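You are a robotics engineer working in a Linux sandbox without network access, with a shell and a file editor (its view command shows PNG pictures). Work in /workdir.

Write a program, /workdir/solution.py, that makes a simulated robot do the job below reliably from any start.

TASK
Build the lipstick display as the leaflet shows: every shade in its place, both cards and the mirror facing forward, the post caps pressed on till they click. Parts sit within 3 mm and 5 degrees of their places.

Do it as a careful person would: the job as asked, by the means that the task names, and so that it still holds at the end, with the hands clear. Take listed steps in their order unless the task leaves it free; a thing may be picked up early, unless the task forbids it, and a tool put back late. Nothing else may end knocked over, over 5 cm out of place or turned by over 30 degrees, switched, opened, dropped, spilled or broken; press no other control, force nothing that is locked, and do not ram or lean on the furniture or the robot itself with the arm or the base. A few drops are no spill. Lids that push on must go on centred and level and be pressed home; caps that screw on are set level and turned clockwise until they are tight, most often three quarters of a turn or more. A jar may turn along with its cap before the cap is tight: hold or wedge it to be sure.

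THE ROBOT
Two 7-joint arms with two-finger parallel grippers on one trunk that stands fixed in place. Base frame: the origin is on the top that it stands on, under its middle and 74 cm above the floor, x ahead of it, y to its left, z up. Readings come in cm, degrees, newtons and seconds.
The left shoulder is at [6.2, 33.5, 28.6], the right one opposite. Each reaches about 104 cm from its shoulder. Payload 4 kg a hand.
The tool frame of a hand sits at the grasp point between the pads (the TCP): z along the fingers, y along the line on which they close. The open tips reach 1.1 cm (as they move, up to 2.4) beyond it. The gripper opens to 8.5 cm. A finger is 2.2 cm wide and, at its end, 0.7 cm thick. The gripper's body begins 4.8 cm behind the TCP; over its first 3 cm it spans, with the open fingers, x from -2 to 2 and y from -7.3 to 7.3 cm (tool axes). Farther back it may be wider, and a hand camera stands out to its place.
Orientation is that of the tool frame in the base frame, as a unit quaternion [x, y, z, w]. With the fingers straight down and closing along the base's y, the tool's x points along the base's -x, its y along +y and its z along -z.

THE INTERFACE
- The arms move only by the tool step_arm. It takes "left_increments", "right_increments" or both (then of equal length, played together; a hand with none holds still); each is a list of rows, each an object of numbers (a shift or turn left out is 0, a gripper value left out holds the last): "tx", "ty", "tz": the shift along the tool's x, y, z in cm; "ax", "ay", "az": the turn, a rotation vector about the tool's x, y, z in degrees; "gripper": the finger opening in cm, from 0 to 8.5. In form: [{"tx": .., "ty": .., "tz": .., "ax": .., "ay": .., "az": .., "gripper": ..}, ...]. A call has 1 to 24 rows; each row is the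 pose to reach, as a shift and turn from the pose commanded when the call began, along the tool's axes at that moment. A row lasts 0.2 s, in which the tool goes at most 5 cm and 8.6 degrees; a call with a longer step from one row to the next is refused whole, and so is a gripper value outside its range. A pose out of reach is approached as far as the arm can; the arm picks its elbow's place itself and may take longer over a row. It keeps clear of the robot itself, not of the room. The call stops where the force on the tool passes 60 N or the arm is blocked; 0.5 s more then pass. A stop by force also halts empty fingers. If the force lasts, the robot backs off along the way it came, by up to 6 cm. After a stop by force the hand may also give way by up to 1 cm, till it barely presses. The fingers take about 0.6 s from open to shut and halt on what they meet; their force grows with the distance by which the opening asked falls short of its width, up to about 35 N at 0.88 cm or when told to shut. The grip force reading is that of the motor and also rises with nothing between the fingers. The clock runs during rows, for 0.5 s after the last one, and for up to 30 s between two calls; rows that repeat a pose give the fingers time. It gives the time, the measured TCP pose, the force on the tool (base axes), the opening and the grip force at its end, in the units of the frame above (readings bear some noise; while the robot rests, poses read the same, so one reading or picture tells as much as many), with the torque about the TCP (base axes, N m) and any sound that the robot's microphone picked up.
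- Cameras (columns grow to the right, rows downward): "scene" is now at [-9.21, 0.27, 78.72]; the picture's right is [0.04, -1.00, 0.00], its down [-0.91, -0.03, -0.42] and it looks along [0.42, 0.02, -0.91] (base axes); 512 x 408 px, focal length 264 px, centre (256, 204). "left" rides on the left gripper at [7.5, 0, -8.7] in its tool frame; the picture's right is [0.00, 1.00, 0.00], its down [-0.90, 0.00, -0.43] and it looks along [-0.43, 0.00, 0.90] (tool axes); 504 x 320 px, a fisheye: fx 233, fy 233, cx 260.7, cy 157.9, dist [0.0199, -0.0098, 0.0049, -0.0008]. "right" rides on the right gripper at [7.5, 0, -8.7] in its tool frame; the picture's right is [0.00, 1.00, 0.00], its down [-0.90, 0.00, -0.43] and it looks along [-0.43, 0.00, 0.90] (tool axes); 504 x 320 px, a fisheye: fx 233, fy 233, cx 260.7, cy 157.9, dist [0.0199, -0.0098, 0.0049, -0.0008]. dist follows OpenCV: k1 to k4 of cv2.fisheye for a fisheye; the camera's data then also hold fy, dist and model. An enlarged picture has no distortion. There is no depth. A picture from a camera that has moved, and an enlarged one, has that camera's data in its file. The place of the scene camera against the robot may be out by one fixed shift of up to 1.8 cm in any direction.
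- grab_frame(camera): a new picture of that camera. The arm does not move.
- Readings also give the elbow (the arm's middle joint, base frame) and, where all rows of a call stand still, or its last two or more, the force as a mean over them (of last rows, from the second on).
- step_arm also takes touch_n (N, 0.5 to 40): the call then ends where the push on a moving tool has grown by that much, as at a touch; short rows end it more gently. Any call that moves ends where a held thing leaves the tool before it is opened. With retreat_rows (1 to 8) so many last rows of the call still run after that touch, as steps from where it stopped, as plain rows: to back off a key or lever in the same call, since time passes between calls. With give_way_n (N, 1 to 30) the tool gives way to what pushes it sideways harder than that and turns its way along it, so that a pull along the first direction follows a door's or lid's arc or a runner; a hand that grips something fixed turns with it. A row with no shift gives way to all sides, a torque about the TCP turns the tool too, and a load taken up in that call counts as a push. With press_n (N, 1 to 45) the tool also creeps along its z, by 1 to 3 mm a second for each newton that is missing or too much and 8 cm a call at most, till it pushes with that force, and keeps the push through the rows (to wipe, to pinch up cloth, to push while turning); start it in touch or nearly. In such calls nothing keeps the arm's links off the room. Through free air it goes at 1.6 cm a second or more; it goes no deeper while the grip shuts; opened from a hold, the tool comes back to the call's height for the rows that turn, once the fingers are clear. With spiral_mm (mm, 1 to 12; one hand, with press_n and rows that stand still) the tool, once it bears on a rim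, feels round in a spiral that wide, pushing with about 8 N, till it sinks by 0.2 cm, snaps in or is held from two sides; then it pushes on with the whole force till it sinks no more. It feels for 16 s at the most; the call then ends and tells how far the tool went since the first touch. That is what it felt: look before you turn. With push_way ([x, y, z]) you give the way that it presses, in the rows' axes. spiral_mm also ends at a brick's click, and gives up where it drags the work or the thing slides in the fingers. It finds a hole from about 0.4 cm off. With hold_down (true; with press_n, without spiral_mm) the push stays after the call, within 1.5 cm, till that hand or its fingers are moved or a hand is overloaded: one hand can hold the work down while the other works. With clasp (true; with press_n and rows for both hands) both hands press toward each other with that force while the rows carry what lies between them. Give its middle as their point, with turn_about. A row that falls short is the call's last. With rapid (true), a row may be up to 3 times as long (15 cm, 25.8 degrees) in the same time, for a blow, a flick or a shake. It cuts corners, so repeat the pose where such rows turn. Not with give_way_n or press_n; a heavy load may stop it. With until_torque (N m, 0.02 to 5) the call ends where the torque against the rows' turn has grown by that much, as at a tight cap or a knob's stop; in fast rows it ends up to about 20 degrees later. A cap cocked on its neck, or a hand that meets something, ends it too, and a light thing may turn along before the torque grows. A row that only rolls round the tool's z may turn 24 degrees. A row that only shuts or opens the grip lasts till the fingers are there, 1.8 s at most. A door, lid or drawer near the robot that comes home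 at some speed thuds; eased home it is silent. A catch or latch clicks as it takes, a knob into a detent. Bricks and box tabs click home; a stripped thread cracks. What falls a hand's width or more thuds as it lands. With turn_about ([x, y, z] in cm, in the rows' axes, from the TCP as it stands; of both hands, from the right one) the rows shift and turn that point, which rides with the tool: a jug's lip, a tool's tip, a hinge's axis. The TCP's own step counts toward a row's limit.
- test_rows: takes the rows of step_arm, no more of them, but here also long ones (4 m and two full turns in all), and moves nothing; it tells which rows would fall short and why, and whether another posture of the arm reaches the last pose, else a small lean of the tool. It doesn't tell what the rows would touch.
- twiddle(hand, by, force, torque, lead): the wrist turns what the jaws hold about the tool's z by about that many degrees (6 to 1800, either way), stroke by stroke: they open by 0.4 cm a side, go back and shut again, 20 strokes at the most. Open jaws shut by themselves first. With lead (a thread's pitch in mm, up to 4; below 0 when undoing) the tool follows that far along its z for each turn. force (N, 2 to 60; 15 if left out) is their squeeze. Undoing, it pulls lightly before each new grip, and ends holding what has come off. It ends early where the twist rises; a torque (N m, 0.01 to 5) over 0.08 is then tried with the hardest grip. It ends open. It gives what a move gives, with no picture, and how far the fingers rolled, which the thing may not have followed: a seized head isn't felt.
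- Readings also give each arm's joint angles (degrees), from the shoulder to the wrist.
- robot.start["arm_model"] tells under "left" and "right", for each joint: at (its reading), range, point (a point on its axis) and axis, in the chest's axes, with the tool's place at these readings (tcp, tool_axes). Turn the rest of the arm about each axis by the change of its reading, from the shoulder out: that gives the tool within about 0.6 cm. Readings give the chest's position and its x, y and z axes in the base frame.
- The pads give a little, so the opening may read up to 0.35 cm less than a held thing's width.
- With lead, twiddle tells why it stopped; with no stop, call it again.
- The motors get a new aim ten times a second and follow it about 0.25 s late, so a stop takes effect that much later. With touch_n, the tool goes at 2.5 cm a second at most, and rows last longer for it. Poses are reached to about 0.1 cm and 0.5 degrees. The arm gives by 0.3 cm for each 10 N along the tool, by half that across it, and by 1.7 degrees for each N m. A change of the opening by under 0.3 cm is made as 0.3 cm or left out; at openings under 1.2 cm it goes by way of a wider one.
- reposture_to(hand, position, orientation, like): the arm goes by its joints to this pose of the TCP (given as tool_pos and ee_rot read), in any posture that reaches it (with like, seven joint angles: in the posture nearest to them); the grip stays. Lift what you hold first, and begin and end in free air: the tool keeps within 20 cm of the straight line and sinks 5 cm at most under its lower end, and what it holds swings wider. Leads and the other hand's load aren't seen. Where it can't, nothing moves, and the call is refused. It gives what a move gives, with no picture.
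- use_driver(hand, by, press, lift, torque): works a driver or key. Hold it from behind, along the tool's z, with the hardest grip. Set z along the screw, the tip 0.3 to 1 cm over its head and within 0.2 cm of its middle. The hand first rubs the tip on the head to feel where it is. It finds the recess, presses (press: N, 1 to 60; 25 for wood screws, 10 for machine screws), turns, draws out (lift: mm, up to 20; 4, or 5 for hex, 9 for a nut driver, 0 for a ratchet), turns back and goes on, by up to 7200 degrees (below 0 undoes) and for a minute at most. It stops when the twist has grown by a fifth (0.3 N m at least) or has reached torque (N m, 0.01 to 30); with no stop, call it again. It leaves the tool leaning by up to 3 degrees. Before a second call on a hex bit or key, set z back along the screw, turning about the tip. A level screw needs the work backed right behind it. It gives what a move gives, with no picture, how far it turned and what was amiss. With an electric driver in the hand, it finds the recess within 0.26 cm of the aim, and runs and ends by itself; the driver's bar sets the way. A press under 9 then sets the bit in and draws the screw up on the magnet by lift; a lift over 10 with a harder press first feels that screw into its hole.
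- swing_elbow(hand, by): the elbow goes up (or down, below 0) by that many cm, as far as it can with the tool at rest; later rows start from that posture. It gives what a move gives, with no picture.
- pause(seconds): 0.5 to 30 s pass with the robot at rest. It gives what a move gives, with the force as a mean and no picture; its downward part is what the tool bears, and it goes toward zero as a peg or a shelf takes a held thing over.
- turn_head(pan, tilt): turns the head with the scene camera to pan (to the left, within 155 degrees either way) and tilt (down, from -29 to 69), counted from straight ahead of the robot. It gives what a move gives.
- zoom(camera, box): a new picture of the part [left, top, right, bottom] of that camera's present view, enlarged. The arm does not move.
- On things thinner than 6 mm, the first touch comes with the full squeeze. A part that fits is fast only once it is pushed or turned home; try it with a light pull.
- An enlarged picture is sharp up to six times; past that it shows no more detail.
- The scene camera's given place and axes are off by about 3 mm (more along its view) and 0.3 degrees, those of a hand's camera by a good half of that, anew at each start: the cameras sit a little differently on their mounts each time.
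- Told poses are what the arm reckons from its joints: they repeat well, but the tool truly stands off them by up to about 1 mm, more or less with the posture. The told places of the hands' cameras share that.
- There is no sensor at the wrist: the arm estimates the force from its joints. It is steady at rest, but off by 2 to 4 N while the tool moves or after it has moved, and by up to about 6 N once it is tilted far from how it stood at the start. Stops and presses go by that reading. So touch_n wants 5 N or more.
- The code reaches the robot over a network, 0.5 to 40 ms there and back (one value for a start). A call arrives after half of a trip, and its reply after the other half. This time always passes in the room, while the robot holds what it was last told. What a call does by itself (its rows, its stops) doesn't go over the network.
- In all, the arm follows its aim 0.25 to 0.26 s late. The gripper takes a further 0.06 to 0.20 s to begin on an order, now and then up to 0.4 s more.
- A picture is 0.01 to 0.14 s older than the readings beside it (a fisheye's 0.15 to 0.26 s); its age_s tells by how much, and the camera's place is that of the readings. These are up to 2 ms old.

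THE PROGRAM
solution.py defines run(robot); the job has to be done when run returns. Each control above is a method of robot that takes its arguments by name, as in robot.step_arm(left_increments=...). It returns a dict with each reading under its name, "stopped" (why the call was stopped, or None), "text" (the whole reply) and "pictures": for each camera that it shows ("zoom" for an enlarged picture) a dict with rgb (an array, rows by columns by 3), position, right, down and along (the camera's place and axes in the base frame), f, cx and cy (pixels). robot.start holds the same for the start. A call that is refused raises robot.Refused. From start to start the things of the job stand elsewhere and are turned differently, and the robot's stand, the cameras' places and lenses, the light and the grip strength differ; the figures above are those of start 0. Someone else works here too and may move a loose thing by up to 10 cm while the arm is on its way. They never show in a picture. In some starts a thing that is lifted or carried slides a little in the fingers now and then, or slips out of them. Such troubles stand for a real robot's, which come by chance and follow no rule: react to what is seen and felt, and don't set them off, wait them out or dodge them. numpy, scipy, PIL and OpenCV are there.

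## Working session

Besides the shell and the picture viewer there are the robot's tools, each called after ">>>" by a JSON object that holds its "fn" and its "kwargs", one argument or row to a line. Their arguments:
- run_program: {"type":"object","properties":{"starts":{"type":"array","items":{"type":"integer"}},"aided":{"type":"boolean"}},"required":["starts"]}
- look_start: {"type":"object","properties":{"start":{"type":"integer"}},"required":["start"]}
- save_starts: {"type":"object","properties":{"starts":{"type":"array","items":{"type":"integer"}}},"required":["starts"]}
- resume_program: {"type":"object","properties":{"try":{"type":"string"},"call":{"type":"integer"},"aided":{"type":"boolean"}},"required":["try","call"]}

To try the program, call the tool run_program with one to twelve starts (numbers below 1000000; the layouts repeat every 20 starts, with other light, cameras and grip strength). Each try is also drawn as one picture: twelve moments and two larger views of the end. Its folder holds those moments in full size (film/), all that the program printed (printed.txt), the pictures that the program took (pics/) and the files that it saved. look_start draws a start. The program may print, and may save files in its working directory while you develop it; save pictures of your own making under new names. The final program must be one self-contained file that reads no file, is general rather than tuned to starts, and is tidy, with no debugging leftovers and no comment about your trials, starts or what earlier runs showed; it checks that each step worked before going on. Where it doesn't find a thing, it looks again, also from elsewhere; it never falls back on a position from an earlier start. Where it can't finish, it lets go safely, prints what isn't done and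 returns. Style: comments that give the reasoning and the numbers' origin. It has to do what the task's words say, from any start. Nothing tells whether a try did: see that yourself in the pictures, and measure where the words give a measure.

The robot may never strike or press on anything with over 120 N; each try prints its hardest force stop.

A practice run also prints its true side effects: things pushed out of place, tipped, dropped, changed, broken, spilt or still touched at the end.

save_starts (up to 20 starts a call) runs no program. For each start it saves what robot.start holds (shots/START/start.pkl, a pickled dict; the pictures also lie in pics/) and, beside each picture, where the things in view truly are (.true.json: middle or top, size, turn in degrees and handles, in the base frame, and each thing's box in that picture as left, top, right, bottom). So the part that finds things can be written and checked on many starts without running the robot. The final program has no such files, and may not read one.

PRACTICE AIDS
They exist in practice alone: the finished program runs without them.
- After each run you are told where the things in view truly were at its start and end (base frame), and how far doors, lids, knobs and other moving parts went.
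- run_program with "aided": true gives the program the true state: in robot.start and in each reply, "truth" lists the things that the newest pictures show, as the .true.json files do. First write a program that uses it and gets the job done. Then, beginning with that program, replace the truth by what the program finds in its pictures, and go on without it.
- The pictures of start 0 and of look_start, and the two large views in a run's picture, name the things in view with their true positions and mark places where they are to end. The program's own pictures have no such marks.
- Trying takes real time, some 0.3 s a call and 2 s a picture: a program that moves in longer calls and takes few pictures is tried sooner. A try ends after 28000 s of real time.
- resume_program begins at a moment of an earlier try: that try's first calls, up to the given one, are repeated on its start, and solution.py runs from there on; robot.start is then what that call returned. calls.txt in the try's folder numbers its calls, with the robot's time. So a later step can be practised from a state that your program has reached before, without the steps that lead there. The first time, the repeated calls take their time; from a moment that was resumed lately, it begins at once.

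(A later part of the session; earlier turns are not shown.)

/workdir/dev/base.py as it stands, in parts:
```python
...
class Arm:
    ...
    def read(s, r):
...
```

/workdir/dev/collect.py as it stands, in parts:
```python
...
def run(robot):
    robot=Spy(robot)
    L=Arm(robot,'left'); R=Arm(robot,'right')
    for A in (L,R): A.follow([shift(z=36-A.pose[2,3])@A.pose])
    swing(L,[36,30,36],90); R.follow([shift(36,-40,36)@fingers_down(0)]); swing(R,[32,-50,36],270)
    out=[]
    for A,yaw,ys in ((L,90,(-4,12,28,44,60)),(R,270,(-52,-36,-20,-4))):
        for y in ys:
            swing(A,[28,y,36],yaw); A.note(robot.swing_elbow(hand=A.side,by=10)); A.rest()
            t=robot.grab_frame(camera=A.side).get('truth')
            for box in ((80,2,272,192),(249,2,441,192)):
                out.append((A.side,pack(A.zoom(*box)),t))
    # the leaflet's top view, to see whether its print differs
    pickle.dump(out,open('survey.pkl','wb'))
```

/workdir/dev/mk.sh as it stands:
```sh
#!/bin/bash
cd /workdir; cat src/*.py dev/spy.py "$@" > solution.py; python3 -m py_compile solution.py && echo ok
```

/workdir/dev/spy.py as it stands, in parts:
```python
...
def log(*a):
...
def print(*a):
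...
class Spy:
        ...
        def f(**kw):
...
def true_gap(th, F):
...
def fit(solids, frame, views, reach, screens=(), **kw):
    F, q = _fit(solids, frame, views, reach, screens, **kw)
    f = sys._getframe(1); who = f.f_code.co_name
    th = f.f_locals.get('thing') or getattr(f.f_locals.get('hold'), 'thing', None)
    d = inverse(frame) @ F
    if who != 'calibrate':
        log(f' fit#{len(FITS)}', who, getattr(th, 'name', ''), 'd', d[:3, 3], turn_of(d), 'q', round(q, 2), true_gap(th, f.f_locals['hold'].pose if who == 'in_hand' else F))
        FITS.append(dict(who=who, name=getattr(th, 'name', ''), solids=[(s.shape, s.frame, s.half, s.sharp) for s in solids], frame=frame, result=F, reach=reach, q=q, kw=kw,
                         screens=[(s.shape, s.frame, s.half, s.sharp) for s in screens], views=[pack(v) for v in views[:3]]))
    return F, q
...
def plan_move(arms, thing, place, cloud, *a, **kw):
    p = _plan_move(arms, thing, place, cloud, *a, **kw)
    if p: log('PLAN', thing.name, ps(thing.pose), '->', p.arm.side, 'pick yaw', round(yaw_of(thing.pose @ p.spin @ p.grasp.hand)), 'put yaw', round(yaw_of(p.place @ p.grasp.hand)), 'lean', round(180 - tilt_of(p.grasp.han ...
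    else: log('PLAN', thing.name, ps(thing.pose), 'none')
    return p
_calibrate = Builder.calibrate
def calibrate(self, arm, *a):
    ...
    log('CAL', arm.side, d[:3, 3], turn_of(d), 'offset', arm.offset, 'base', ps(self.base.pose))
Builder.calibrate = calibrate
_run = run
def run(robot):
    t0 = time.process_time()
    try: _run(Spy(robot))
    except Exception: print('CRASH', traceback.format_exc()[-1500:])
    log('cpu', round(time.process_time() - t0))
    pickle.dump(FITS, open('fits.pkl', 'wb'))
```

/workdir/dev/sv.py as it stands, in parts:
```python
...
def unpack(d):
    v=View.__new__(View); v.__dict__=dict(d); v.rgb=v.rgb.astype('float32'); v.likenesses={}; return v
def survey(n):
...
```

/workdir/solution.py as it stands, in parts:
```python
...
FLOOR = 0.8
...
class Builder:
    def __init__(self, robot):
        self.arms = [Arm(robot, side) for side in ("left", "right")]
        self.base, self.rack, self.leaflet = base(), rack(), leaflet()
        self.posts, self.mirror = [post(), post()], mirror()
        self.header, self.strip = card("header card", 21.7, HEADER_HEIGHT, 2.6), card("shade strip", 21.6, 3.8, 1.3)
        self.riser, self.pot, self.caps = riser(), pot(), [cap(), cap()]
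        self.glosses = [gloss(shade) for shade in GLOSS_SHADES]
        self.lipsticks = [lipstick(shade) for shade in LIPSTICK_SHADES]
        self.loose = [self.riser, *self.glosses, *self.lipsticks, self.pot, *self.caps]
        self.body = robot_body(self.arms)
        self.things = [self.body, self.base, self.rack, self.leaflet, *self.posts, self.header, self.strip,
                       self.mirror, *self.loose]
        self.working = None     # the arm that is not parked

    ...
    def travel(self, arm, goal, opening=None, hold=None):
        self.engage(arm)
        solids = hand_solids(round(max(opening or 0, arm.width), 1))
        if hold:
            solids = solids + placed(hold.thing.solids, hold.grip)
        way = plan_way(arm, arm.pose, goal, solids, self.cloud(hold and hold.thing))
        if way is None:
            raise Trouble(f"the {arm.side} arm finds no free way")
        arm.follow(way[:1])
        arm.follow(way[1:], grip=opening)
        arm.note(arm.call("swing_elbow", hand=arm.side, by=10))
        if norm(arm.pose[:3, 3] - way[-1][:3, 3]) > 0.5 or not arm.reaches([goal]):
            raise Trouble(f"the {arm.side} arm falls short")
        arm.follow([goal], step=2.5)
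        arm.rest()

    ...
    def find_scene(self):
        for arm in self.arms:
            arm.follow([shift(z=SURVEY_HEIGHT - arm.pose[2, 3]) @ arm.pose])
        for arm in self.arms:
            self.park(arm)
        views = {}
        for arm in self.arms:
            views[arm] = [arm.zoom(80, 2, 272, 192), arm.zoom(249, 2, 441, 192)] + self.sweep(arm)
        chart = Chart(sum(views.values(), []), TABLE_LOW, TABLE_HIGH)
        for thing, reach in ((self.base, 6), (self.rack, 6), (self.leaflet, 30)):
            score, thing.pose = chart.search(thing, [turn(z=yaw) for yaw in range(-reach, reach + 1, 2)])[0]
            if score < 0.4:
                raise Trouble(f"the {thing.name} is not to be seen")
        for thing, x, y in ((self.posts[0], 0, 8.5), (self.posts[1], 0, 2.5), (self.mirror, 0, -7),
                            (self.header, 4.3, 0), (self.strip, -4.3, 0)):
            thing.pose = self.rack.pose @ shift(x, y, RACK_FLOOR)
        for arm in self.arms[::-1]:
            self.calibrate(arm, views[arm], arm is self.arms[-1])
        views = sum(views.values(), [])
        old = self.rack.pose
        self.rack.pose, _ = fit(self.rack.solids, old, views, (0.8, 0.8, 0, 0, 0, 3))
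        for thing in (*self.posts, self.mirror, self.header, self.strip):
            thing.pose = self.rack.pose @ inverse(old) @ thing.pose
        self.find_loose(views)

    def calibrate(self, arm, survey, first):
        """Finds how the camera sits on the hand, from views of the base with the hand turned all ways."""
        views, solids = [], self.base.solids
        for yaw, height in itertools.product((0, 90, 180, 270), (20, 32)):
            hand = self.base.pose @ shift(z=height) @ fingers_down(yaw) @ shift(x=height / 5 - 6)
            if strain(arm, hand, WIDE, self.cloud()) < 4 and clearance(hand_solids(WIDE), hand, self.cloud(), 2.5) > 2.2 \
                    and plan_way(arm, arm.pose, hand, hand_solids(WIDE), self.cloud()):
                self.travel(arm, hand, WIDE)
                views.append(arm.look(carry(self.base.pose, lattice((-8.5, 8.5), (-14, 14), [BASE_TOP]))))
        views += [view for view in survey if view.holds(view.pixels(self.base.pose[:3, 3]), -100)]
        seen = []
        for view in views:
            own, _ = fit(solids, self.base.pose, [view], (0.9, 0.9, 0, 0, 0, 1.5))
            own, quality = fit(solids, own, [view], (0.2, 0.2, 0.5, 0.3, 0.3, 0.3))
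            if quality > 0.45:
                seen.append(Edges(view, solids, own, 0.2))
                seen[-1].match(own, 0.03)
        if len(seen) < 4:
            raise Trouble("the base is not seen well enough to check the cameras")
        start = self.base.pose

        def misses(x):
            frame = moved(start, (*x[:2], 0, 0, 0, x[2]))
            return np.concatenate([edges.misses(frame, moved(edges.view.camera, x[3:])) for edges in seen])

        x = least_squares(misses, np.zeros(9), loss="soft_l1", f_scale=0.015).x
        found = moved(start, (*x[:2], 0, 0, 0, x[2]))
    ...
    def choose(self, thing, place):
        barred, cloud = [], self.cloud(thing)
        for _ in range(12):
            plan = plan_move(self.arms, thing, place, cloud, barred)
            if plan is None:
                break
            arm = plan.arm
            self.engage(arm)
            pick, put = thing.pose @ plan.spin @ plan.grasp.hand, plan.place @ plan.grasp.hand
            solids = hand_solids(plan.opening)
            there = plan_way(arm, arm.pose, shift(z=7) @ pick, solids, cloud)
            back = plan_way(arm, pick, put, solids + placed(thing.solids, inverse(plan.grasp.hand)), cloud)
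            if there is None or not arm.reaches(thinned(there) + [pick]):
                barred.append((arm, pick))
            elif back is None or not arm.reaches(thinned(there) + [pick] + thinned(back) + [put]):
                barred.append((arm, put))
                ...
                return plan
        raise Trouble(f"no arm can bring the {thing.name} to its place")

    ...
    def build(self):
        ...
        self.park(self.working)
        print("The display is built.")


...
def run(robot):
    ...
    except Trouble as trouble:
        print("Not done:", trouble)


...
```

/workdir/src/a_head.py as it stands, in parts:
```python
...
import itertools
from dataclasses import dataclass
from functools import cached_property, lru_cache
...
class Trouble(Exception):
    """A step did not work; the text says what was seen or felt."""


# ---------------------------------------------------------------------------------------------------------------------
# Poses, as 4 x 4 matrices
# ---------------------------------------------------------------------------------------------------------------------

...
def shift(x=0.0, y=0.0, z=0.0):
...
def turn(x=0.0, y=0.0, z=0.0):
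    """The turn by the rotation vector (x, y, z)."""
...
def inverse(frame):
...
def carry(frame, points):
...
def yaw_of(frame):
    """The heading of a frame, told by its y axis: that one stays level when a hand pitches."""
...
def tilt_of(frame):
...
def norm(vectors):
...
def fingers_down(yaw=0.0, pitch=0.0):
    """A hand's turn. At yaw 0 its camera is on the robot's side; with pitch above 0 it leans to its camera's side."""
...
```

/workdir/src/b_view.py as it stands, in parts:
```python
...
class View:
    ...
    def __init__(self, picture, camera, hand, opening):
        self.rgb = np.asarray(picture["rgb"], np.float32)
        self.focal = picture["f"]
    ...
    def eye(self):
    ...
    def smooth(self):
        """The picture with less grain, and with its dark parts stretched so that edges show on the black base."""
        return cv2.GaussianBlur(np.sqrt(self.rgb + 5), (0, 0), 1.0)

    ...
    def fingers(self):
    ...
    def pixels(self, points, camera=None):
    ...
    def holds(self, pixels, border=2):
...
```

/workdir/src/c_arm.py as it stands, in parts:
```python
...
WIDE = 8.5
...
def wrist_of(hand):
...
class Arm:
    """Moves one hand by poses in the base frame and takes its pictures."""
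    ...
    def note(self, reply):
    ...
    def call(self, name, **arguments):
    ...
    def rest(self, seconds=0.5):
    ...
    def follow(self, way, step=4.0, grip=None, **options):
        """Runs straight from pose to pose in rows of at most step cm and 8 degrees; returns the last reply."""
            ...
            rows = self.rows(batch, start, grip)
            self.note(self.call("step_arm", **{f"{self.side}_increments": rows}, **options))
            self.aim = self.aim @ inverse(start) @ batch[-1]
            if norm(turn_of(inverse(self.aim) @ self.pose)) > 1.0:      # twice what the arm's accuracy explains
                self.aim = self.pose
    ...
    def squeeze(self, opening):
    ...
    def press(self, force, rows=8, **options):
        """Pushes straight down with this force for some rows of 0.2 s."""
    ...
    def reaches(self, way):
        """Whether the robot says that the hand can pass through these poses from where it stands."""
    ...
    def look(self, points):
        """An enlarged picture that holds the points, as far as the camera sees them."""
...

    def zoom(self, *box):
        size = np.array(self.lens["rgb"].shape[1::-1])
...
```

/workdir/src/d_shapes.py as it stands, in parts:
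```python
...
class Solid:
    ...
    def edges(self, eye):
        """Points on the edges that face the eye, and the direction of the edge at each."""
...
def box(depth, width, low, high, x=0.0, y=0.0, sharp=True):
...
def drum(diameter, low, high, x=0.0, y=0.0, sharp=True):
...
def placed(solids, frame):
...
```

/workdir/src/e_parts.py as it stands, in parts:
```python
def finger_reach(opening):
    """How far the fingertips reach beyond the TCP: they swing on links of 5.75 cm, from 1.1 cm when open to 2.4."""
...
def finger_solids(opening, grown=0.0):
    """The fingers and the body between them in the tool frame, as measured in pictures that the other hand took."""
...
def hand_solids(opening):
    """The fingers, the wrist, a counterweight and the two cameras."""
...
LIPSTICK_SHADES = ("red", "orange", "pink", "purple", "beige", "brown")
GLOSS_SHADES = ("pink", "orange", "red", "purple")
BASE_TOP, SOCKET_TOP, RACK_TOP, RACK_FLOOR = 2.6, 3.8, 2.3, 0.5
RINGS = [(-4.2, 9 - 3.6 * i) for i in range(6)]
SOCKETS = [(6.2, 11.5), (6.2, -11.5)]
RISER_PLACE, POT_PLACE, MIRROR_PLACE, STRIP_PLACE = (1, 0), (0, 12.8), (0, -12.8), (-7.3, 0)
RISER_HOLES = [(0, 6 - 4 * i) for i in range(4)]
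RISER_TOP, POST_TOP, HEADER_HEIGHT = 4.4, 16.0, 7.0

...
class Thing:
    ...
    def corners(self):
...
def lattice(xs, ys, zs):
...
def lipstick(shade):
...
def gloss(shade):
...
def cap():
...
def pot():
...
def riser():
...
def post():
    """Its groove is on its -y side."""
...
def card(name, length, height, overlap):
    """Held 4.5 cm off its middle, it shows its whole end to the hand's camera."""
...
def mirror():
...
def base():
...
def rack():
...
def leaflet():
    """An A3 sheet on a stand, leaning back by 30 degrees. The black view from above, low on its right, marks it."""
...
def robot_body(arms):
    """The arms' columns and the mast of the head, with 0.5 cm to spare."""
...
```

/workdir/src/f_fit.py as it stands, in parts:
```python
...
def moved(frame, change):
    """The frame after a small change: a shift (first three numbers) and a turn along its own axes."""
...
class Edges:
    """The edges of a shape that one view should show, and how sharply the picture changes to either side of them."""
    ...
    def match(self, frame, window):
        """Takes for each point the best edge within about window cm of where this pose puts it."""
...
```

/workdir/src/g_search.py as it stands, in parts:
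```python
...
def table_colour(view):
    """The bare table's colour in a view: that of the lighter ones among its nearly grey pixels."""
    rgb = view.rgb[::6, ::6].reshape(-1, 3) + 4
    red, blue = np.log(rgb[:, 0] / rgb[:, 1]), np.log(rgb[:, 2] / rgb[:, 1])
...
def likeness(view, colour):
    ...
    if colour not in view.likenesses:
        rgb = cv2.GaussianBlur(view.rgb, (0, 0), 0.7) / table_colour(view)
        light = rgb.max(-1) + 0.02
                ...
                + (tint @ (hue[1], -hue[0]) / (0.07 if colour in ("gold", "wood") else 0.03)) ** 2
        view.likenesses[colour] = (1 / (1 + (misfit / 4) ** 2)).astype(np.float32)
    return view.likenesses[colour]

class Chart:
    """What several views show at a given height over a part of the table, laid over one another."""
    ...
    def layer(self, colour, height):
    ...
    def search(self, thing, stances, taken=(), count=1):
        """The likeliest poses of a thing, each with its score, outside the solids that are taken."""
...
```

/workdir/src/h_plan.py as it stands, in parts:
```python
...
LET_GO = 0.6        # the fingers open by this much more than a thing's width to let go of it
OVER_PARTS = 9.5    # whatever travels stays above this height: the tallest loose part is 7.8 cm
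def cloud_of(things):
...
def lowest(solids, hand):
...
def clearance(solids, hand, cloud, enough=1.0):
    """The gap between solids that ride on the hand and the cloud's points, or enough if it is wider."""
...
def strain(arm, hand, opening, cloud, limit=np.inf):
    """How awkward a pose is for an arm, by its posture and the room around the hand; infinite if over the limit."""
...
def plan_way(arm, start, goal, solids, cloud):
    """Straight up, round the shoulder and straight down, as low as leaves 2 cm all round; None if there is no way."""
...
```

View /workdir/tmp/a.png

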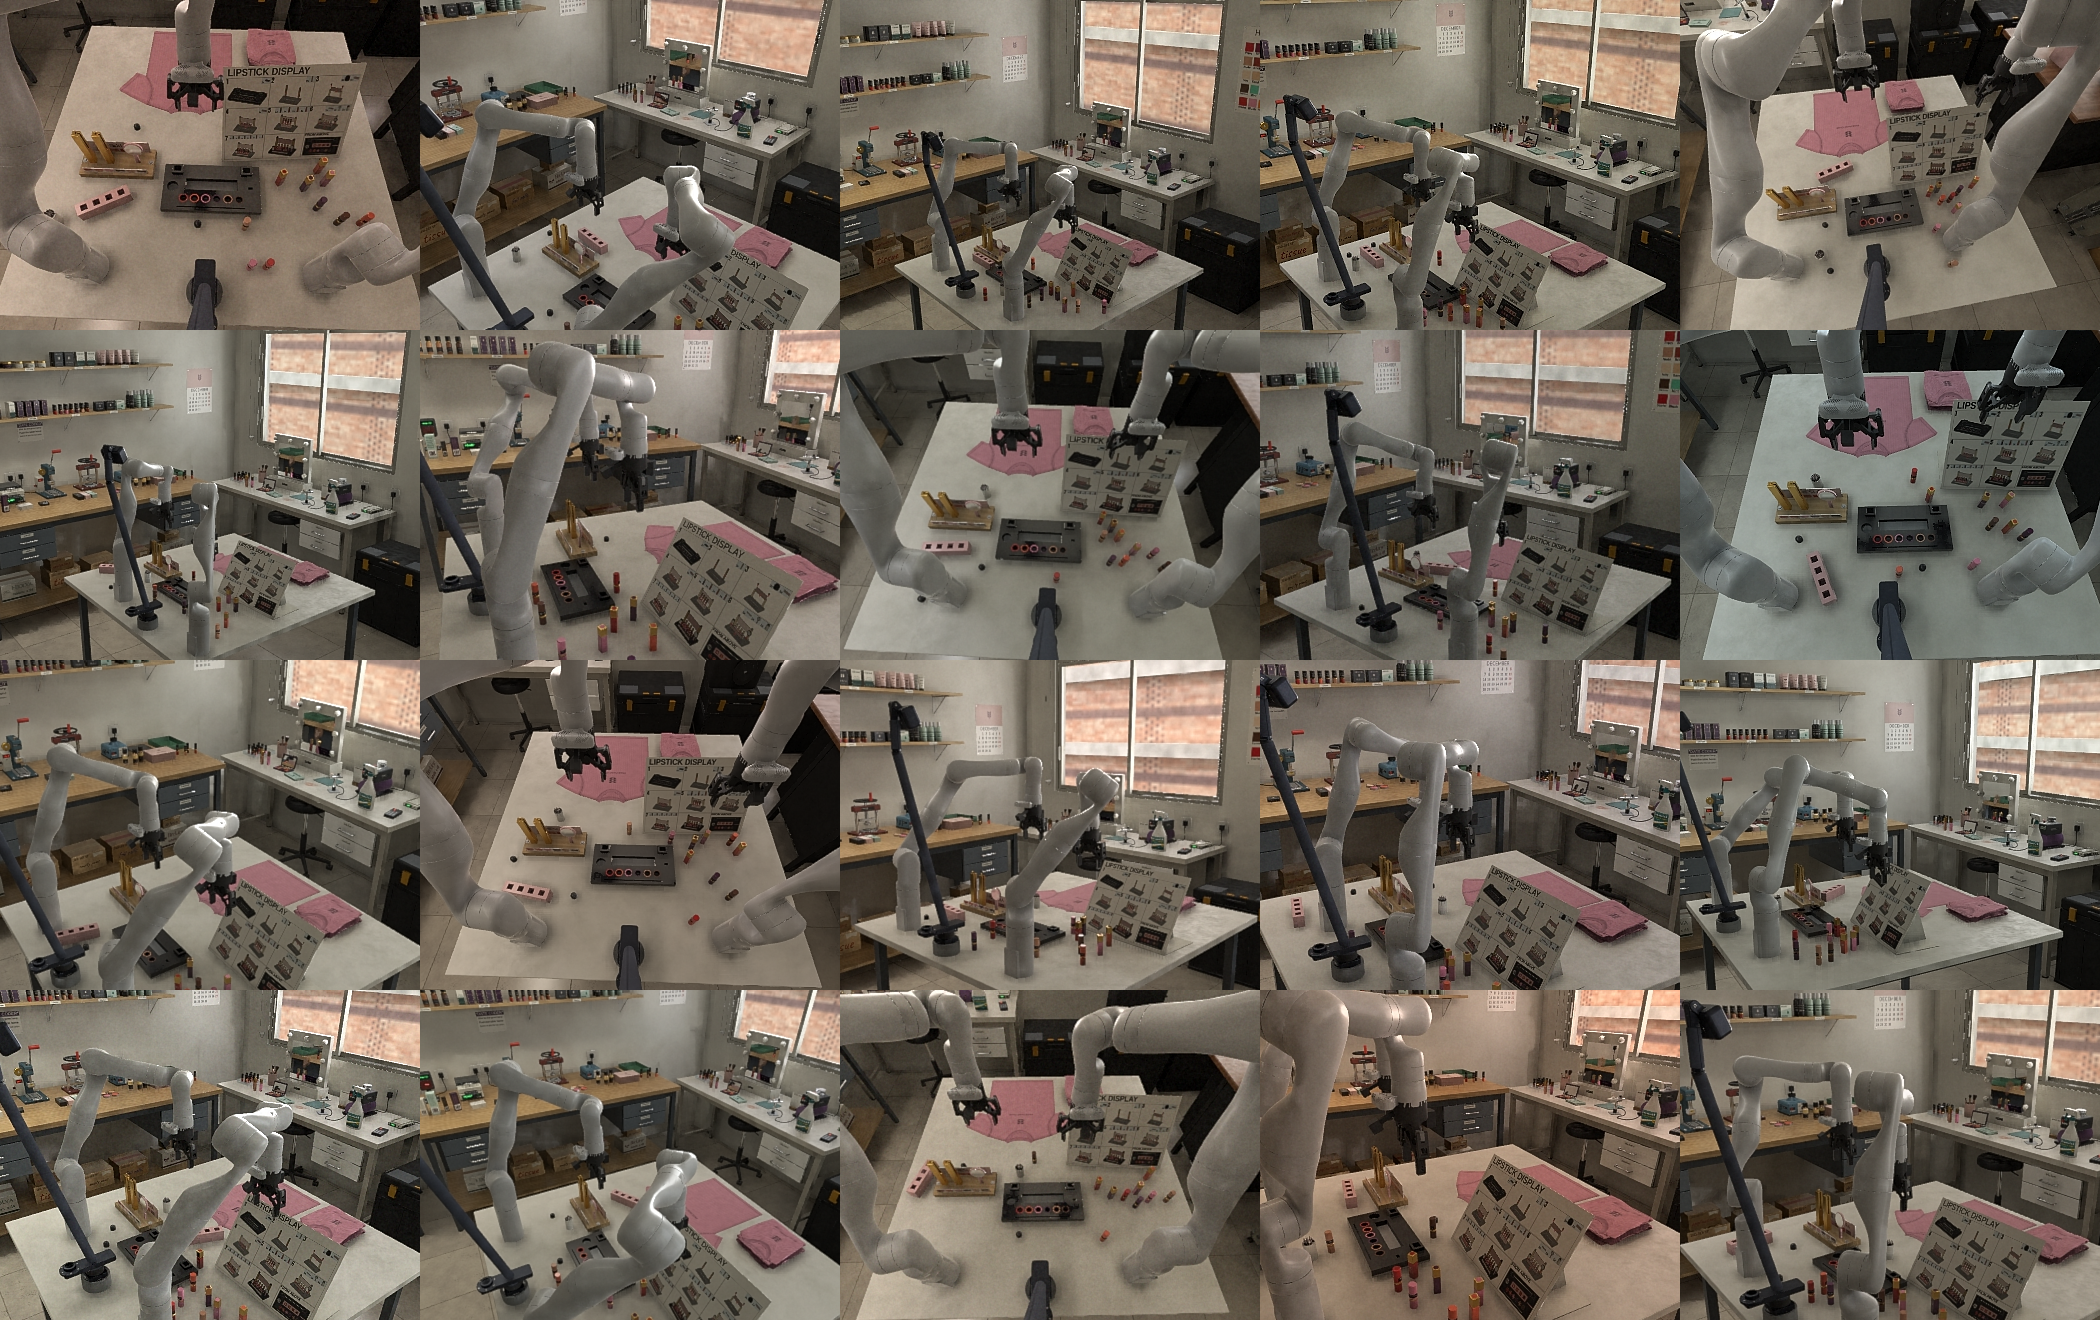

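```bash
cd /workdir && python3 - <<'E'
p='src/b_view.py'; s=open(p).read()
s=s.replace('self.rgb = np.asarray(picture["rgb"], np.float32)','self.rgb = np.asarray(picture["rgb"], np.uint8)')
s=s.replace("np.sqrt(self.rgb + 5)","np.sqrt(self.rgb.astype(np.float32) + 5)")
open(p,'w').write(s)
p='src/g_search.py'; s=open(p).read()
s=s.replace("rgb = view.rgb[::6, ::6].reshape(-1, 3) + 4","rgb = view.rgb[::6, ::6].reshape(-1, 3) + 4.0")
s=s.replace("rgb = cv2.GaussianBlur(view.rgb, (0, 0), 0.7) / table_colour(view)","rgb = cv2.GaussianBlur((view.rgb / table_colour(view)).astype(np.float32), (0, 0), 0.7)")
s=s.replace("(1 / (1 + (misfit / 4) ** 2)).astype(np.float32)\n    return view.likenesses[colour]","(255 / (1 + (misfit / 4) ** 2)).astype(np.uint8)       # bytes, to save memory\n    return view.likenesses[colour] / np.float32(255)")
open(p,'w').write(s)
p='src/c_arm.py'; s=open(p).read()
s=s.replace("**options))\n        self.aim = self.pose\n","**options))\n")
open(p,'w').write(s)
p='src/a_head.py'; s=open(p).read()
s=s.replace('''    """A step did not work; the text says what was seen or felt."""
''','''    """A step did not work; the text says what was seen or felt."""


class Lost(Trouble):
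    """A thing is not where it should be."""
''')
open(p,'w').write(s)
p='dev/sv.py'; s=open(p).read()
s=s.replace("v.rgb=v.rgb.astype('float32'); ","")
open(p,'w').write(s)
E
cat > src/i_job.py <<'E'


# ---------------------------------------------------------------------------------------------------------------------
# The robot in its scene: travelling and looking
# ---------------------------------------------------------------------------------------------------------------------

SURVEY_HEIGHT = 36.0
TABLE_LOW, TABLE_HIGH = (-14, -72), (74, 76)
SEEN = 0.4          # a thing that is in view shows 0.6 to 0.9 of its edges


def thinned(way, count=10):
    return [way[i] for i in sorted(set(np.linspace(0, len(way) - 1, count).round().astype(int)))]


def level(frame):
    """The upright frame at the same place."""
    return shift(*frame[:3, 3])


@dataclass
class Hold:
    arm: Arm
    thing: Thing
    grip: np.ndarray        # the thing's pose in the tool frame
    width: float
    source: np.ndarray      # where it was taken from

    @property
    def pose(self):
        return self.arm.pose @ self.grip

    def hand_at(self, frame):
        return frame @ inverse(self.grip)


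class Scene:
    def __init__(self, robot):
        self.arms = [Arm(robot, side) for side in ("left", "right")]
        self.base, self.rack, self.leaflet = base(), rack(), leaflet()
        self.posts, self.mirror = [post(), post()], mirror()
        self.header, self.strip = card("header card", 21.7, HEADER_HEIGHT, 2.6), card("shade strip", 21.6, 3.8, 1.3)
        self.riser, self.pot, self.caps = riser(), pot(), [cap(), cap()]
        self.glosses = [gloss(shade) for shade in GLOSS_SHADES]
        self.lipsticks = [lipstick(shade) for shade in LIPSTICK_SHADES]
        self.racked = [*self.posts, self.mirror, self.header, self.strip]
        self.loose = [self.riser, *self.glosses, *self.lipsticks, self.pot, *self.caps]
        self.body = robot_body(self.arms)
        self.things = [self.body, self.base, self.rack, self.leaflet, *self.racked, *self.loose]
        self.working = None     # the arm that is not parked
        self.hold = None

    def cloud(self, *without):
        return cloud_of(thing for thing in self.things if thing not in without)

    def screens(self, *without):
        return [solid for thing in self.things if thing.pose is not None and thing not in without
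                for solid in placed(thing.solids, thing.pose)]

    def engage(self, arm):
        """Only one arm is over the table at a time."""
        if self.working not in (None, arm):
            self.park(self.working)
        self.working = arm

    def way_to(self, arm, goal, opening=0):
        solids = hand_solids(round(max(opening, arm.width), 1))
        if self.hold:
            solids = solids + placed(self.hold.thing.solids, self.hold.grip)
        return plan_way(arm, arm.pose, goal, solids, self.cloud())

    def move(self, arm, way, **options):
        """A move through free air: nothing may stop it."""
        stopped = arm.follow(way, **options)["stopped"]
        self.check_hold()
        if stopped:
            raise Trouble(f"the {arm.side} arm was stopped: {stopped}")

    def check_hold(self):
        if self.hold and self.hold.arm.width < self.hold.width - 0.2:
            thing, self.hold = self.hold.thing, None
            raise Lost(f"the {thing.name} has slipped out of the fingers")

    def travel(self, arm, goal, opening=None):
        self.engage(arm)
        way = self.way_to(arm, goal, opening or 0)
        if way is None:
            raise Trouble(f"the {arm.side} arm finds no free way")
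        self.move(arm, way[:1])
        self.move(arm, way[1:], grip=opening)
        arm.note(arm.call("swing_elbow", hand=arm.side, by=10))
        if norm(arm.pose[:3, 3] - way[-1][:3, 3]) > 1.5 or not arm.reaches([goal]):
            raise Trouble(f"the {arm.side} arm falls short")
        self.move(arm, [way[-1], goal], step=2.5)
        arm.rest()

    def park(self, arm):
        self.travel(arm, shift(2, 57 * arm.sign, SURVEY_HEIGHT) @ fingers_down(-90 * arm.sign), WIDE)
        self.working = None

    def sweep(self, arm):
        """Views of this arm's half of the table."""
        self.park(arm)
        views = arm.look_round()
        for x, y in ((28, 60), (28, 44), (28, 28), (28, 12), (28, -4), (10, 12)):
            self.travel(arm, shift(x, y * arm.sign, SURVEY_HEIGHT) @ fingers_down(90 * arm.sign), WIDE)
            views += arm.look_round()
        return views

    def survey(self):
        for arm in self.arms:
            self.move(arm, [shift(z=SURVEY_HEIGHT - arm.pose[2, 3]) @ arm.pose])
        self.park(self.arms[1])
        views = {arm: self.sweep(arm) for arm in self.arms}
        chart = Chart(sum(views.values(), []), TABLE_LOW, TABLE_HIGH)
        for thing, reach in ((self.base, 6), (self.rack, 6), (self.leaflet, 30)):
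            score, thing.pose = chart.search(thing, [turn(z=yaw) for yaw in range(-reach, reach + 1, 2)])[0]
            if score < 0.4:
                raise Trouble(f"the {thing.name} is not to be seen")
        self.fill_rack()
        for arm in self.arms[::-1]:
            self.calibrate(arm, views[arm], arm is self.arms[-1])
        views = sum(views.values(), [])
        self.rack.pose, _ = fit(self.rack.solids, self.rack.pose, views, (0.8, 0.8, 0, 0, 0, 3))
        self.fill_rack()
        self.chart = Chart(views, TABLE_LOW, TABLE_HIGH)
        for thing in self.loose:
            self.spot(thing, self.chart)

    def fill_rack(self):
        for thing, place in zip(self.racked, RACK_PLACES):
            thing.pose = self.rack.pose @ shift(*place, RACK_FLOOR)

    def calibrate(self, arm, survey, first):
        """Finds how the camera sits on the hand, from views of the base with the hand turned all ways."""
        views, solids = [], self.base.solids
        self.engage(arm)
        for yaw, height in itertools.product((0, 90, 180, 270), (20, 32)):
            hand = self.base.pose @ shift(z=height) @ fingers_down(yaw) @ shift(x=height / 5 - 6)
            if strain(arm, hand, WIDE, self.cloud()) < 4 and clearance(hand_solids(WIDE), hand, self.cloud(), 2.5) > 2.2 \
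                    and self.way_to(arm, hand, WIDE):
                self.travel(arm, hand, WIDE)
                views.append(arm.look(carry(self.base.pose, lattice((-8.5, 8.5), (-14, 14), [BASE_TOP]))))
        views += [view for view in survey if view.holds(view.pixels(self.base.pose[:3, 3]), -100)]
        seen = []
        for view in views:
            own, _ = fit(solids, self.base.pose, [view], (0.9, 0.9, 0, 0, 0, 1.5))
            own, quality = fit(solids, own, [view], (0.2, 0.2, 0.5, 0.3, 0.3, 0.3))
            if quality > 0.45:
                seen.append(Edges(view, solids, own, 0.2))
                seen[-1].match(own, 0.03)
        if len(seen) < 4:
            raise Trouble("the base is not seen well enough to check the cameras")
        start = self.base.pose

        def misses(x):
            frame = moved(start, (*x[:2], 0, 0, 0, x[2]))
            return np.concatenate([edges.misses(frame, moved(edges.view.camera, x[3:])) for edges in seen])

        x = least_squares(misses, np.zeros(9), loss="soft_l1", f_scale=0.015).x
        found = moved(start, (*x[:2], 0, 0, 0, x[2]))
        if first:
            self.base.pose = found
        arm.offset = self.base.pose[:3, 3] - found[:3, 3]
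        arm.mount = moved(arm.mount, x[3:])
        for view in survey:
            view.camera = shift(*arm.offset) @ moved(view.camera, x[3:])

    def taken(self, thing):
        """Where this thing cannot stand, as something else does."""
        others = [other for other in self.loose if other is not thing and other.pose is not None]
        return [solid for other in others for solid in placed(other.solids[:1], other.pose)] + \
            placed([box(18, 33, -1, 30)], self.base.pose) + placed([box(11, 25, -1, 30)], self.rack.pose) + \
            placed([box(16, 42, -1, 30, x=8)], self.leaflet.pose) + \
            [drum(9, -1, 30, *arm.shoulder[:2]) for arm in self.arms] + [drum(9, -1, 30), box(18, 5, -1, 30, x=-2)]

    def spot(self, thing, chart):
        """Looks for a thing by its colours and keeps the guess that its edges bear out best."""
        step = 15 if thing.period == 90 else 5
        stances = [turn(z=yaw) for yaw in np.arange(-thing.period / 2, thing.period / 2, step)] or [np.eye(4)]
        best, thing.pose = 0.15, None
        for score, guess in chart.search(thing, stances, self.taken(thing), 3):
            if score > best:
                near = sorted((view for view in chart.views if view.holds(view.pixels(guess[:3, 3]))),
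                              key=lambda view: norm(view.eye - guess[:3, 3]))[:3]
                found, quality = self.settle(thing, guess, near, 0.6, step)
                if quality > SEEN and score * quality > best:
                    best, thing.pose = score * quality, found
        return thing.pose is not None

    def settle(self, thing, guess, views, reach, twist):
        """The pose of a resting thing, which can only be off by a level shift and a turn about the vertical."""
        frame = level(guess)
        twist = 0 if thing.period == 0 and tilt_of(guess) < 5 else twist
        found, quality = fit(placed(thing.solids, inverse(frame) @ guess), frame, views, (reach, reach, 0, 0, 0, twist),
                             self.screens(thing))
        return found @ inverse(frame) @ guess, quality

    def look_at(self, arm, thing, frame, margin=0.6):
        return arm.look(carry(frame, thing.corners + margin * np.sign(thing.corners - thing.corners.mean(0))))

    def find(self, thing, near):
        """Looks for a thing round the place where it was last, then over the whole table."""
        thing.pose = None
        if near is not None:
            views, arm = [], self.working
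            for yaw in (0, 120, 240):
                hand = shift(*near[:2], 26) @ fingers_down(yaw_of(arm.pose) + yaw) @ shift(x=-3)
                if strain(arm, hand, WIDE, self.cloud()) < 4 and self.way_to(arm, hand, WIDE):
                    self.travel(arm, hand, WIDE)
                    views += arm.look_round()
            if views and self.spot(thing, Chart(views, near - 16, near + 16)):
                return
        self.chart = Chart([view for arm in self.arms for view in self.sweep(arm)], TABLE_LOW, TABLE_HIGH)
        if not self.spot(thing, self.chart):
            raise Trouble(f"the {thing.name} is nowhere to be seen")


# ---------------------------------------------------------------------------------------------------------------------
# Taking and placing
# ---------------------------------------------------------------------------------------------------------------------

TOUCH = 6           # the force reading wanders by up to 4 N


class Handler(Scene):
    def choose(self, thing, place):
        """A plan that the robot itself finds within reach, or None."""
        barred, cloud = [], self.cloud(thing)
        for _ in range(12):
            plan = plan_move(self.arms, thing, place, cloud, barred)
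            if plan is None:
                break
            arm, solids = plan.arm, hand_solids(plan.opening)
            pick, put = thing.pose @ plan.spin @ plan.grasp.hand, plan.place @ plan.grasp.hand
            there = plan_way(arm, arm.pose, shift(z=7) @ pick, solids, cloud)
            back = plan_way(arm, pick, put, solids + placed(thing.solids, inverse(plan.grasp.hand)), cloud)
            if there and back:
                self.engage(arm)
                if arm.reaches(thinned(there) + [pick] + thinned(back) + [put]):
                    return plan
            farther = max(pick, put, key=lambda hand: norm(wrist_of(hand) - arm.shoulder))
            barred.append((arm, pick if there is None or back and not arm.reaches(thinned(there) + [pick]) else
                           put if back else farther))
        return None

    def take(self, thing, plan):
        arm, grasp = plan.arm, plan.spin @ plan.grasp.hand
        tips = lowest(finger_solids(plan.opening), thing.pose @ grasp)
        over = carry(thing.pose, thing.corners)[:, 2].max() + 1.5 - tips
        rises = [OVER_PARTS + 0.5 - tips, over, 0] if OVER_PARTS - tips > over + 2 else [max(over, OVER_PARTS + 0.5 - tips), 0]
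        self.travel(arm, shift(z=rises[0]) @ thing.pose @ grasp, plan.opening)
        for rise in rises:
            if rise != rises[0]:
                self.move(arm, [shift(z=arm.pose[2, 3] - (thing.pose @ grasp)[2, 3]) @ thing.pose @ grasp])
                self.move(arm, [shift(z=rise) @ thing.pose @ grasp], step=0.5, touch_n=8)
                arm.rest()
            reach = 0.7 if rise == rises[0] and thing in self.loose else 0.3
            twist = 1 if thing not in self.loose else 10 if thing.period == 90 and rise == rises[0] else 3
            found, quality = self.settle(thing, thing.pose, [self.look_at(arm, thing, thing.pose, 1.0)], reach, twist)
            if quality < SEEN:
                raise Lost(f"the {thing.name} is no longer where it was")
            thing.pose = found
        self.move(arm, [thing.pose @ grasp])
        arm.squeeze(0)
        arm.rest()
        if abs(arm.width - plan.grasp.width) > 0.2:
            width = arm.width
            arm.squeeze(plan.opening)
            raise Lost(f"the fingers closed to {width:.1f} cm, not on the {thing.name}")
        self.hold = Hold(arm, thing, inverse(arm.pose) @ thing.pose @ plan.spin, arm.width, thing.pose @ plan.spin)
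        thing.pose = None
        self.regard()
        self.move(arm, [shift(z=3) @ arm.pose], step=0.6)

    def regard(self):
        """Looks how the held thing sits in the fingers."""
        hold = self.hold
        self.check_hold()
        view = self.look_at(hold.arm, hold.thing, hold.pose)
        solids = placed(hold.thing.solids, hold.grip)
        fit(solids, view.hand, [view], (0.5, 0.2, 0.8, 0, 4, 0))
        frame = level(hold.pose) @ turn(z=yaw_of(view.hand))
        found, quality = fit(placed(hold.thing.solids, inverse(frame) @ hold.pose), frame, [view], (0.25, 0.15, 0, 0, 0, 0))
        if quality > SEEN:
            hold.grip = inverse(view.hand) @ found @ inverse(frame) @ hold.pose

    def sight(self, place, holders):
        """The place as this hand's camera sees it from here; each posture has its own error of up to 1 mm."""
        hold, frame = self.hold, level(place)
        view = hold.arm.look(carry(frame, lattice((-6, 6), (-6, 6), [2])))
        solids = [solid for holder in holders for solid in placed(holder.solids, inverse(frame) @ holder.pose)]
        found, quality = fit(solids, frame, [view], (0.2, 0.2, 0, 0, 0, 0),
                             self.screens(*holders) + placed(hold.thing.solids, hold.pose))
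        return found @ inverse(frame) @ place if quality > 0.55 else place

    def lower(self, place, depth, holders=()):
        """Lowers the held thing into a hole of this depth till it rests on the floor."""
        hold, arm = self.hold, self.hold.arm
        for _ in range(3):
            self.travel(arm, hold.hand_at(shift(z=depth + 1.5) @ place)) if _ == 0 else None
            self.regard()
            aim = self.sight(place, holders) if holders else place
            self.move(arm, [hold.hand_at(shift(z=depth + 0.8) @ aim)])
            self.move(arm, [hold.hand_at(shift(z=depth + 0.4) @ aim)])
            for height, step in ((depth - 0.4, 0.1), (-0.6, 0.2)):
                if arm.follow([hold.hand_at(shift(z=height) @ aim)], step=step, touch_n=TOUCH)["stopped"]:
                    break
            self.check_hold()
            if hold.pose[2, 3] > place[2, 3] + 0.4:
                arm.press(8, 4, spiral_mm=4)
                self.check_hold()
            print(hold.thing.name, "foot at", (inverse(level(aim)) @ hold.pose)[:3, 3].round(2))
            if hold.pose[2, 3] < place[2, 3] + 0.4:
                return aim
            self.move(arm, [shift(z=place[2, 3] + depth + 1.5 - hold.pose[2, 3]) @ arm.pose], step=0.6)
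            arm.rest()
        raise Trouble(f"the {hold.thing.name} does not go in")

    def let_go(self, place, away=(0, 0, 1)):
        """Opens the fingers, draws back and checks that the thing stands at its place."""
        (arm, thing, width), self.hold = (self.hold.arm, self.hold.thing, self.hold.width), None
        thing.pose = place
        arm.squeeze(max(width + LET_GO, 1.3))       # under 1.2 cm the fingers go by way of a wider opening
        self.move(arm, [shift(*np.multiply(away, 7)) @ arm.pose], step=1.0)
        arm.rest()
        found, quality = self.settle(thing, place, [self.look_at(arm, thing, place)], 0.25, 1)
        if quality < SEEN:
            raise Lost(f"the {thing.name} does not stand where it was let go")
        thing.pose = found

    def free_spots(self, thing):
        """Places on the bare table where the thing could be set down, those midway between the arms first."""
        cloud, bare = self.cloud(thing), self.chart.layer("bare", 0)
        for x, y in sorted(itertools.product(range(12, 60, 4), range(-56, 60, 4)), key=lambda at: norm(np.subtract(at, (24, 0)))):
            place = shift(x, y) @ turn(z=180 * round(yaw_of(thing.pose) / 180) * (thing.period == 180))
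            cells = ((carry(place, thing.skin)[:, :2] - self.chart.low) / Chart.CELL).astype(int)
            if bare[tuple(cells.T)].mean() > 0.6 and clearance(thing.solids, shift(z=0.2) @ place, cloud, 3.1) > 3:
                yield place

    def fetch(self, thing, place):
        """Takes a thing so that it can be brought to the place, if need be by way of a free spot on the table.
        Returns the place, turned as the grasp needs it."""
        plan = self.choose(thing, place)
        if plan is None and thing in self.loose:
            here, cloud = thing.pose, self.cloud(thing)
            for spot in itertools.islice(self.free_spots(thing), 40):
                onward = plan_move(self.arms, replace(thing, pose=spot), place, cloud)
                first = onward and self.choose(thing, spot)
                if first:
                    self.take(thing, first)
                    self.let_go(self.lower(first.place, 0))
                    plan = self.choose(thing, place)
                    break
        if plan is None:
            raise Trouble(f"no arm can bring the {thing.name} to its place")
        self.take(thing, plan)
        return plan.place


# ---------------------------------------------------------------------------------------------------------------------
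# The job
# ---------------------------------------------------------------------------------------------------------------------

class Builder(Handler):
    def insert(self, thing, place, depth, holders):
        self.let_go(self.lower(self.fetch(thing, place), depth, holders))

    def into_base(self, thing, spot, yaw=0, rim=BASE_TOP):
        self.insert(thing, self.base.pose @ shift(*spot, FLOOR) @ turn(z=yaw), rim - FLOOR, [self.base])

    def slide_header(self, thing):
        left, right = (post.pose[:3, 3] for post in self.posts)
        middle = shift(*(left + right) / 2) @ turn(z=np.degrees(np.arctan2(*(right - left)[:2] * (1, -1))))
        self.insert(thing, middle @ shift(z=POST_TOP - GROOVE), GROOVE, self.posts)

    def cap_post(self, thing, holder):
        clicks = sum(arm.clicks for arm in self.arms)
        self.insert(thing, holder.pose @ shift(z=POST_TOP), PEG, [holder])
        arm = self.working
        top = level(thing.pose) @ shift(z=CAP_TOP + finger_reach(0)) @ fingers_down(yaw_of(arm.pose))
        self.move(arm, [shift(z=3) @ top], grip=0.0)
        self.move(arm, [shift(z=0.6) @ top])
        arm.follow([shift(z=-0.5) @ top], step=0.1, touch_n=TOUCH)
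        for force in (15, 25, 35, 45):
            if sum(arm.clicks for arm in self.arms) == clicks:
                arm.press(force)
        self.move(arm, [shift(z=5) @ top], step=1.0)
        if sum(arm.clicks for arm in self.arms) == clicks:
            raise Trouble("the post cap did not click")

    def set_riser(self, thing):
        home = self.base.pose @ shift(*RISER_PLACE, FLOOR)
        entry = self.base.pose @ shift(*RISER_PLACE, BASE_TOP) @ shift(x=-2.05) @ turn(y=-8.6) @ shift(2, 0, -0.85)
        place = self.fetch(thing, entry)
        hold, arm = self.hold, self.hold.arm
        self.travel(arm, hold.hand_at(shift(-0.5, 0, 2) @ place))
        self.regard()
        place = self.sight(place, [self.base])
        self.move(arm, [hold.hand_at(shift(z=1.2) @ place)])
        arm.follow([hold.hand_at(place)], step=0.1, touch_n=TOUCH)
        self.let_go(home, (-0.2, 0, 1.2))

    def steps(self):
        """The leaflet's steps, in its order."""
        yield self.posts[0], lambda thing: self.into_base(thing, SOCKETS[0], 0, SOCKET_TOP)
        yield self.posts[1], lambda thing: self.into_base(thing, SOCKETS[1], 180, SOCKET_TOP)
        yield self.header, self.slide_header
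        for thing, holder in zip(self.caps, self.posts):
            yield thing, lambda thing: self.cap_post(thing, holder)
        yield self.riser, self.set_riser
        for thing, hole in zip(self.glosses, RISER_HOLES):
            yield thing, lambda thing: self.insert(thing, self.riser.pose @ shift(*hole, RISER_TOP - 1.8), 1.8, [self.riser])
        for thing, spot in ((self.strip, STRIP_PLACE), (self.mirror, MIRROR_PLACE), (self.pot, POT_PLACE), *zip(self.lipsticks, RINGS)):
            yield thing, lambda thing: self.into_base(thing, spot)

    def build(self):
        self.survey()
        for thing, step in self.steps():
            near = None
            for attempt in range(4):
                try:
                    if thing.pose is None:
                        self.find(thing, near)
                    step(thing)
                    break
                except Lost as trouble:
                    print(trouble)
                    if thing not in self.loose or attempt == 3:
                        raise
                    near = self.working.pose[:3, 3]
                    self.move(self.working, [shift(z=6) @ self.working.pose], step=1.5)
                    thing.pose = None
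        self.park(self.working)
        print("The display is built.")


def run(robot):
    try:
        Builder(robot).build()
    except Trouble as trouble:
        print("Not done:", trouble)
E
python3 - <<'E'
p='/workdir/src/a_head.py'; s=open(p).read()
s=s.replace("from dataclasses import dataclass","from dataclasses import dataclass, replace"); open(p,'w').write(s)
p='/workdir/src/e_parts.py'; s=open(p).read()
s=s.replace("RISER_TOP, POST_TOP, HEADER_HEIGHT = 4.4, 16.0, 7.0","RACK_PLACES = [(0, 8.5), (0, 2.5), (0, -7), (4.3, 0), (-4.3, 0)]     # the posts, mirror, header card and shade strip\nRISER_TOP, POST_TOP, HEADER_HEIGHT, CAP_TOP = 4.4, 16.0, 7.0, 2.3\nFLOOR, GROOVE, PEG = 0.8, 7.2, 0.8")
open(p,'w').write(s)
p='/workdir/src/c_arm.py'; s=open(p).read()
s=s.replace('''    def zoom(self''','''    def look_round(self):
        """Two enlarged pictures that together show what lies under and beside the camera."""
        return [self.zoom(80, 2, 272, 192), self.zoom(249, 2, 441, 192)]

    def zoom(self''')
open(p,'w').write(s)
p='/workdir/dev/spy.py'; s=open(p).read()
s=s.replace("""true_gap(th, f.f_locals['hold'].pose if who == 'in_hand' else F))""","""true_gap(th, F @ inverse(frame) @ (f.f_locals['hold'].pose if who == 'regard' else f.f_locals['guess'])) if who in ('regard', 'settle') else '')""")
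s=s.replace("log(f' fit#{len(FITS)}', who,","log(f' fit#{len(FITS)}', sys._getframe(2).f_code.co_name if who == 'settle' else who,")
s=s.replace("    if p: log('PLAN'","    if sys._getframe(1).f_code.co_name != 'choose': return p\n    if p: log('PLAN'")
s=s.replace("_calibrate = Builder.calibrate","_calibrate = Scene.calibrate").replace("Builder.calibrate = calibrate","Scene.calibrate = calibrate")
s=s.replace("    log('cpu', round(time.process_time() - t0))","    import resource; log('cpu', round(time.process_time() - t0), 'MB', resource.getrusage(resource.RUSAGE_SELF).ru_maxrss // 1000)")
open(p,'w').write(s)
E
dev/mk.sh; df -h /workdir | tail -1
```

```text
ok
/dev/vda        252G  3.1G   79G   4% /
```

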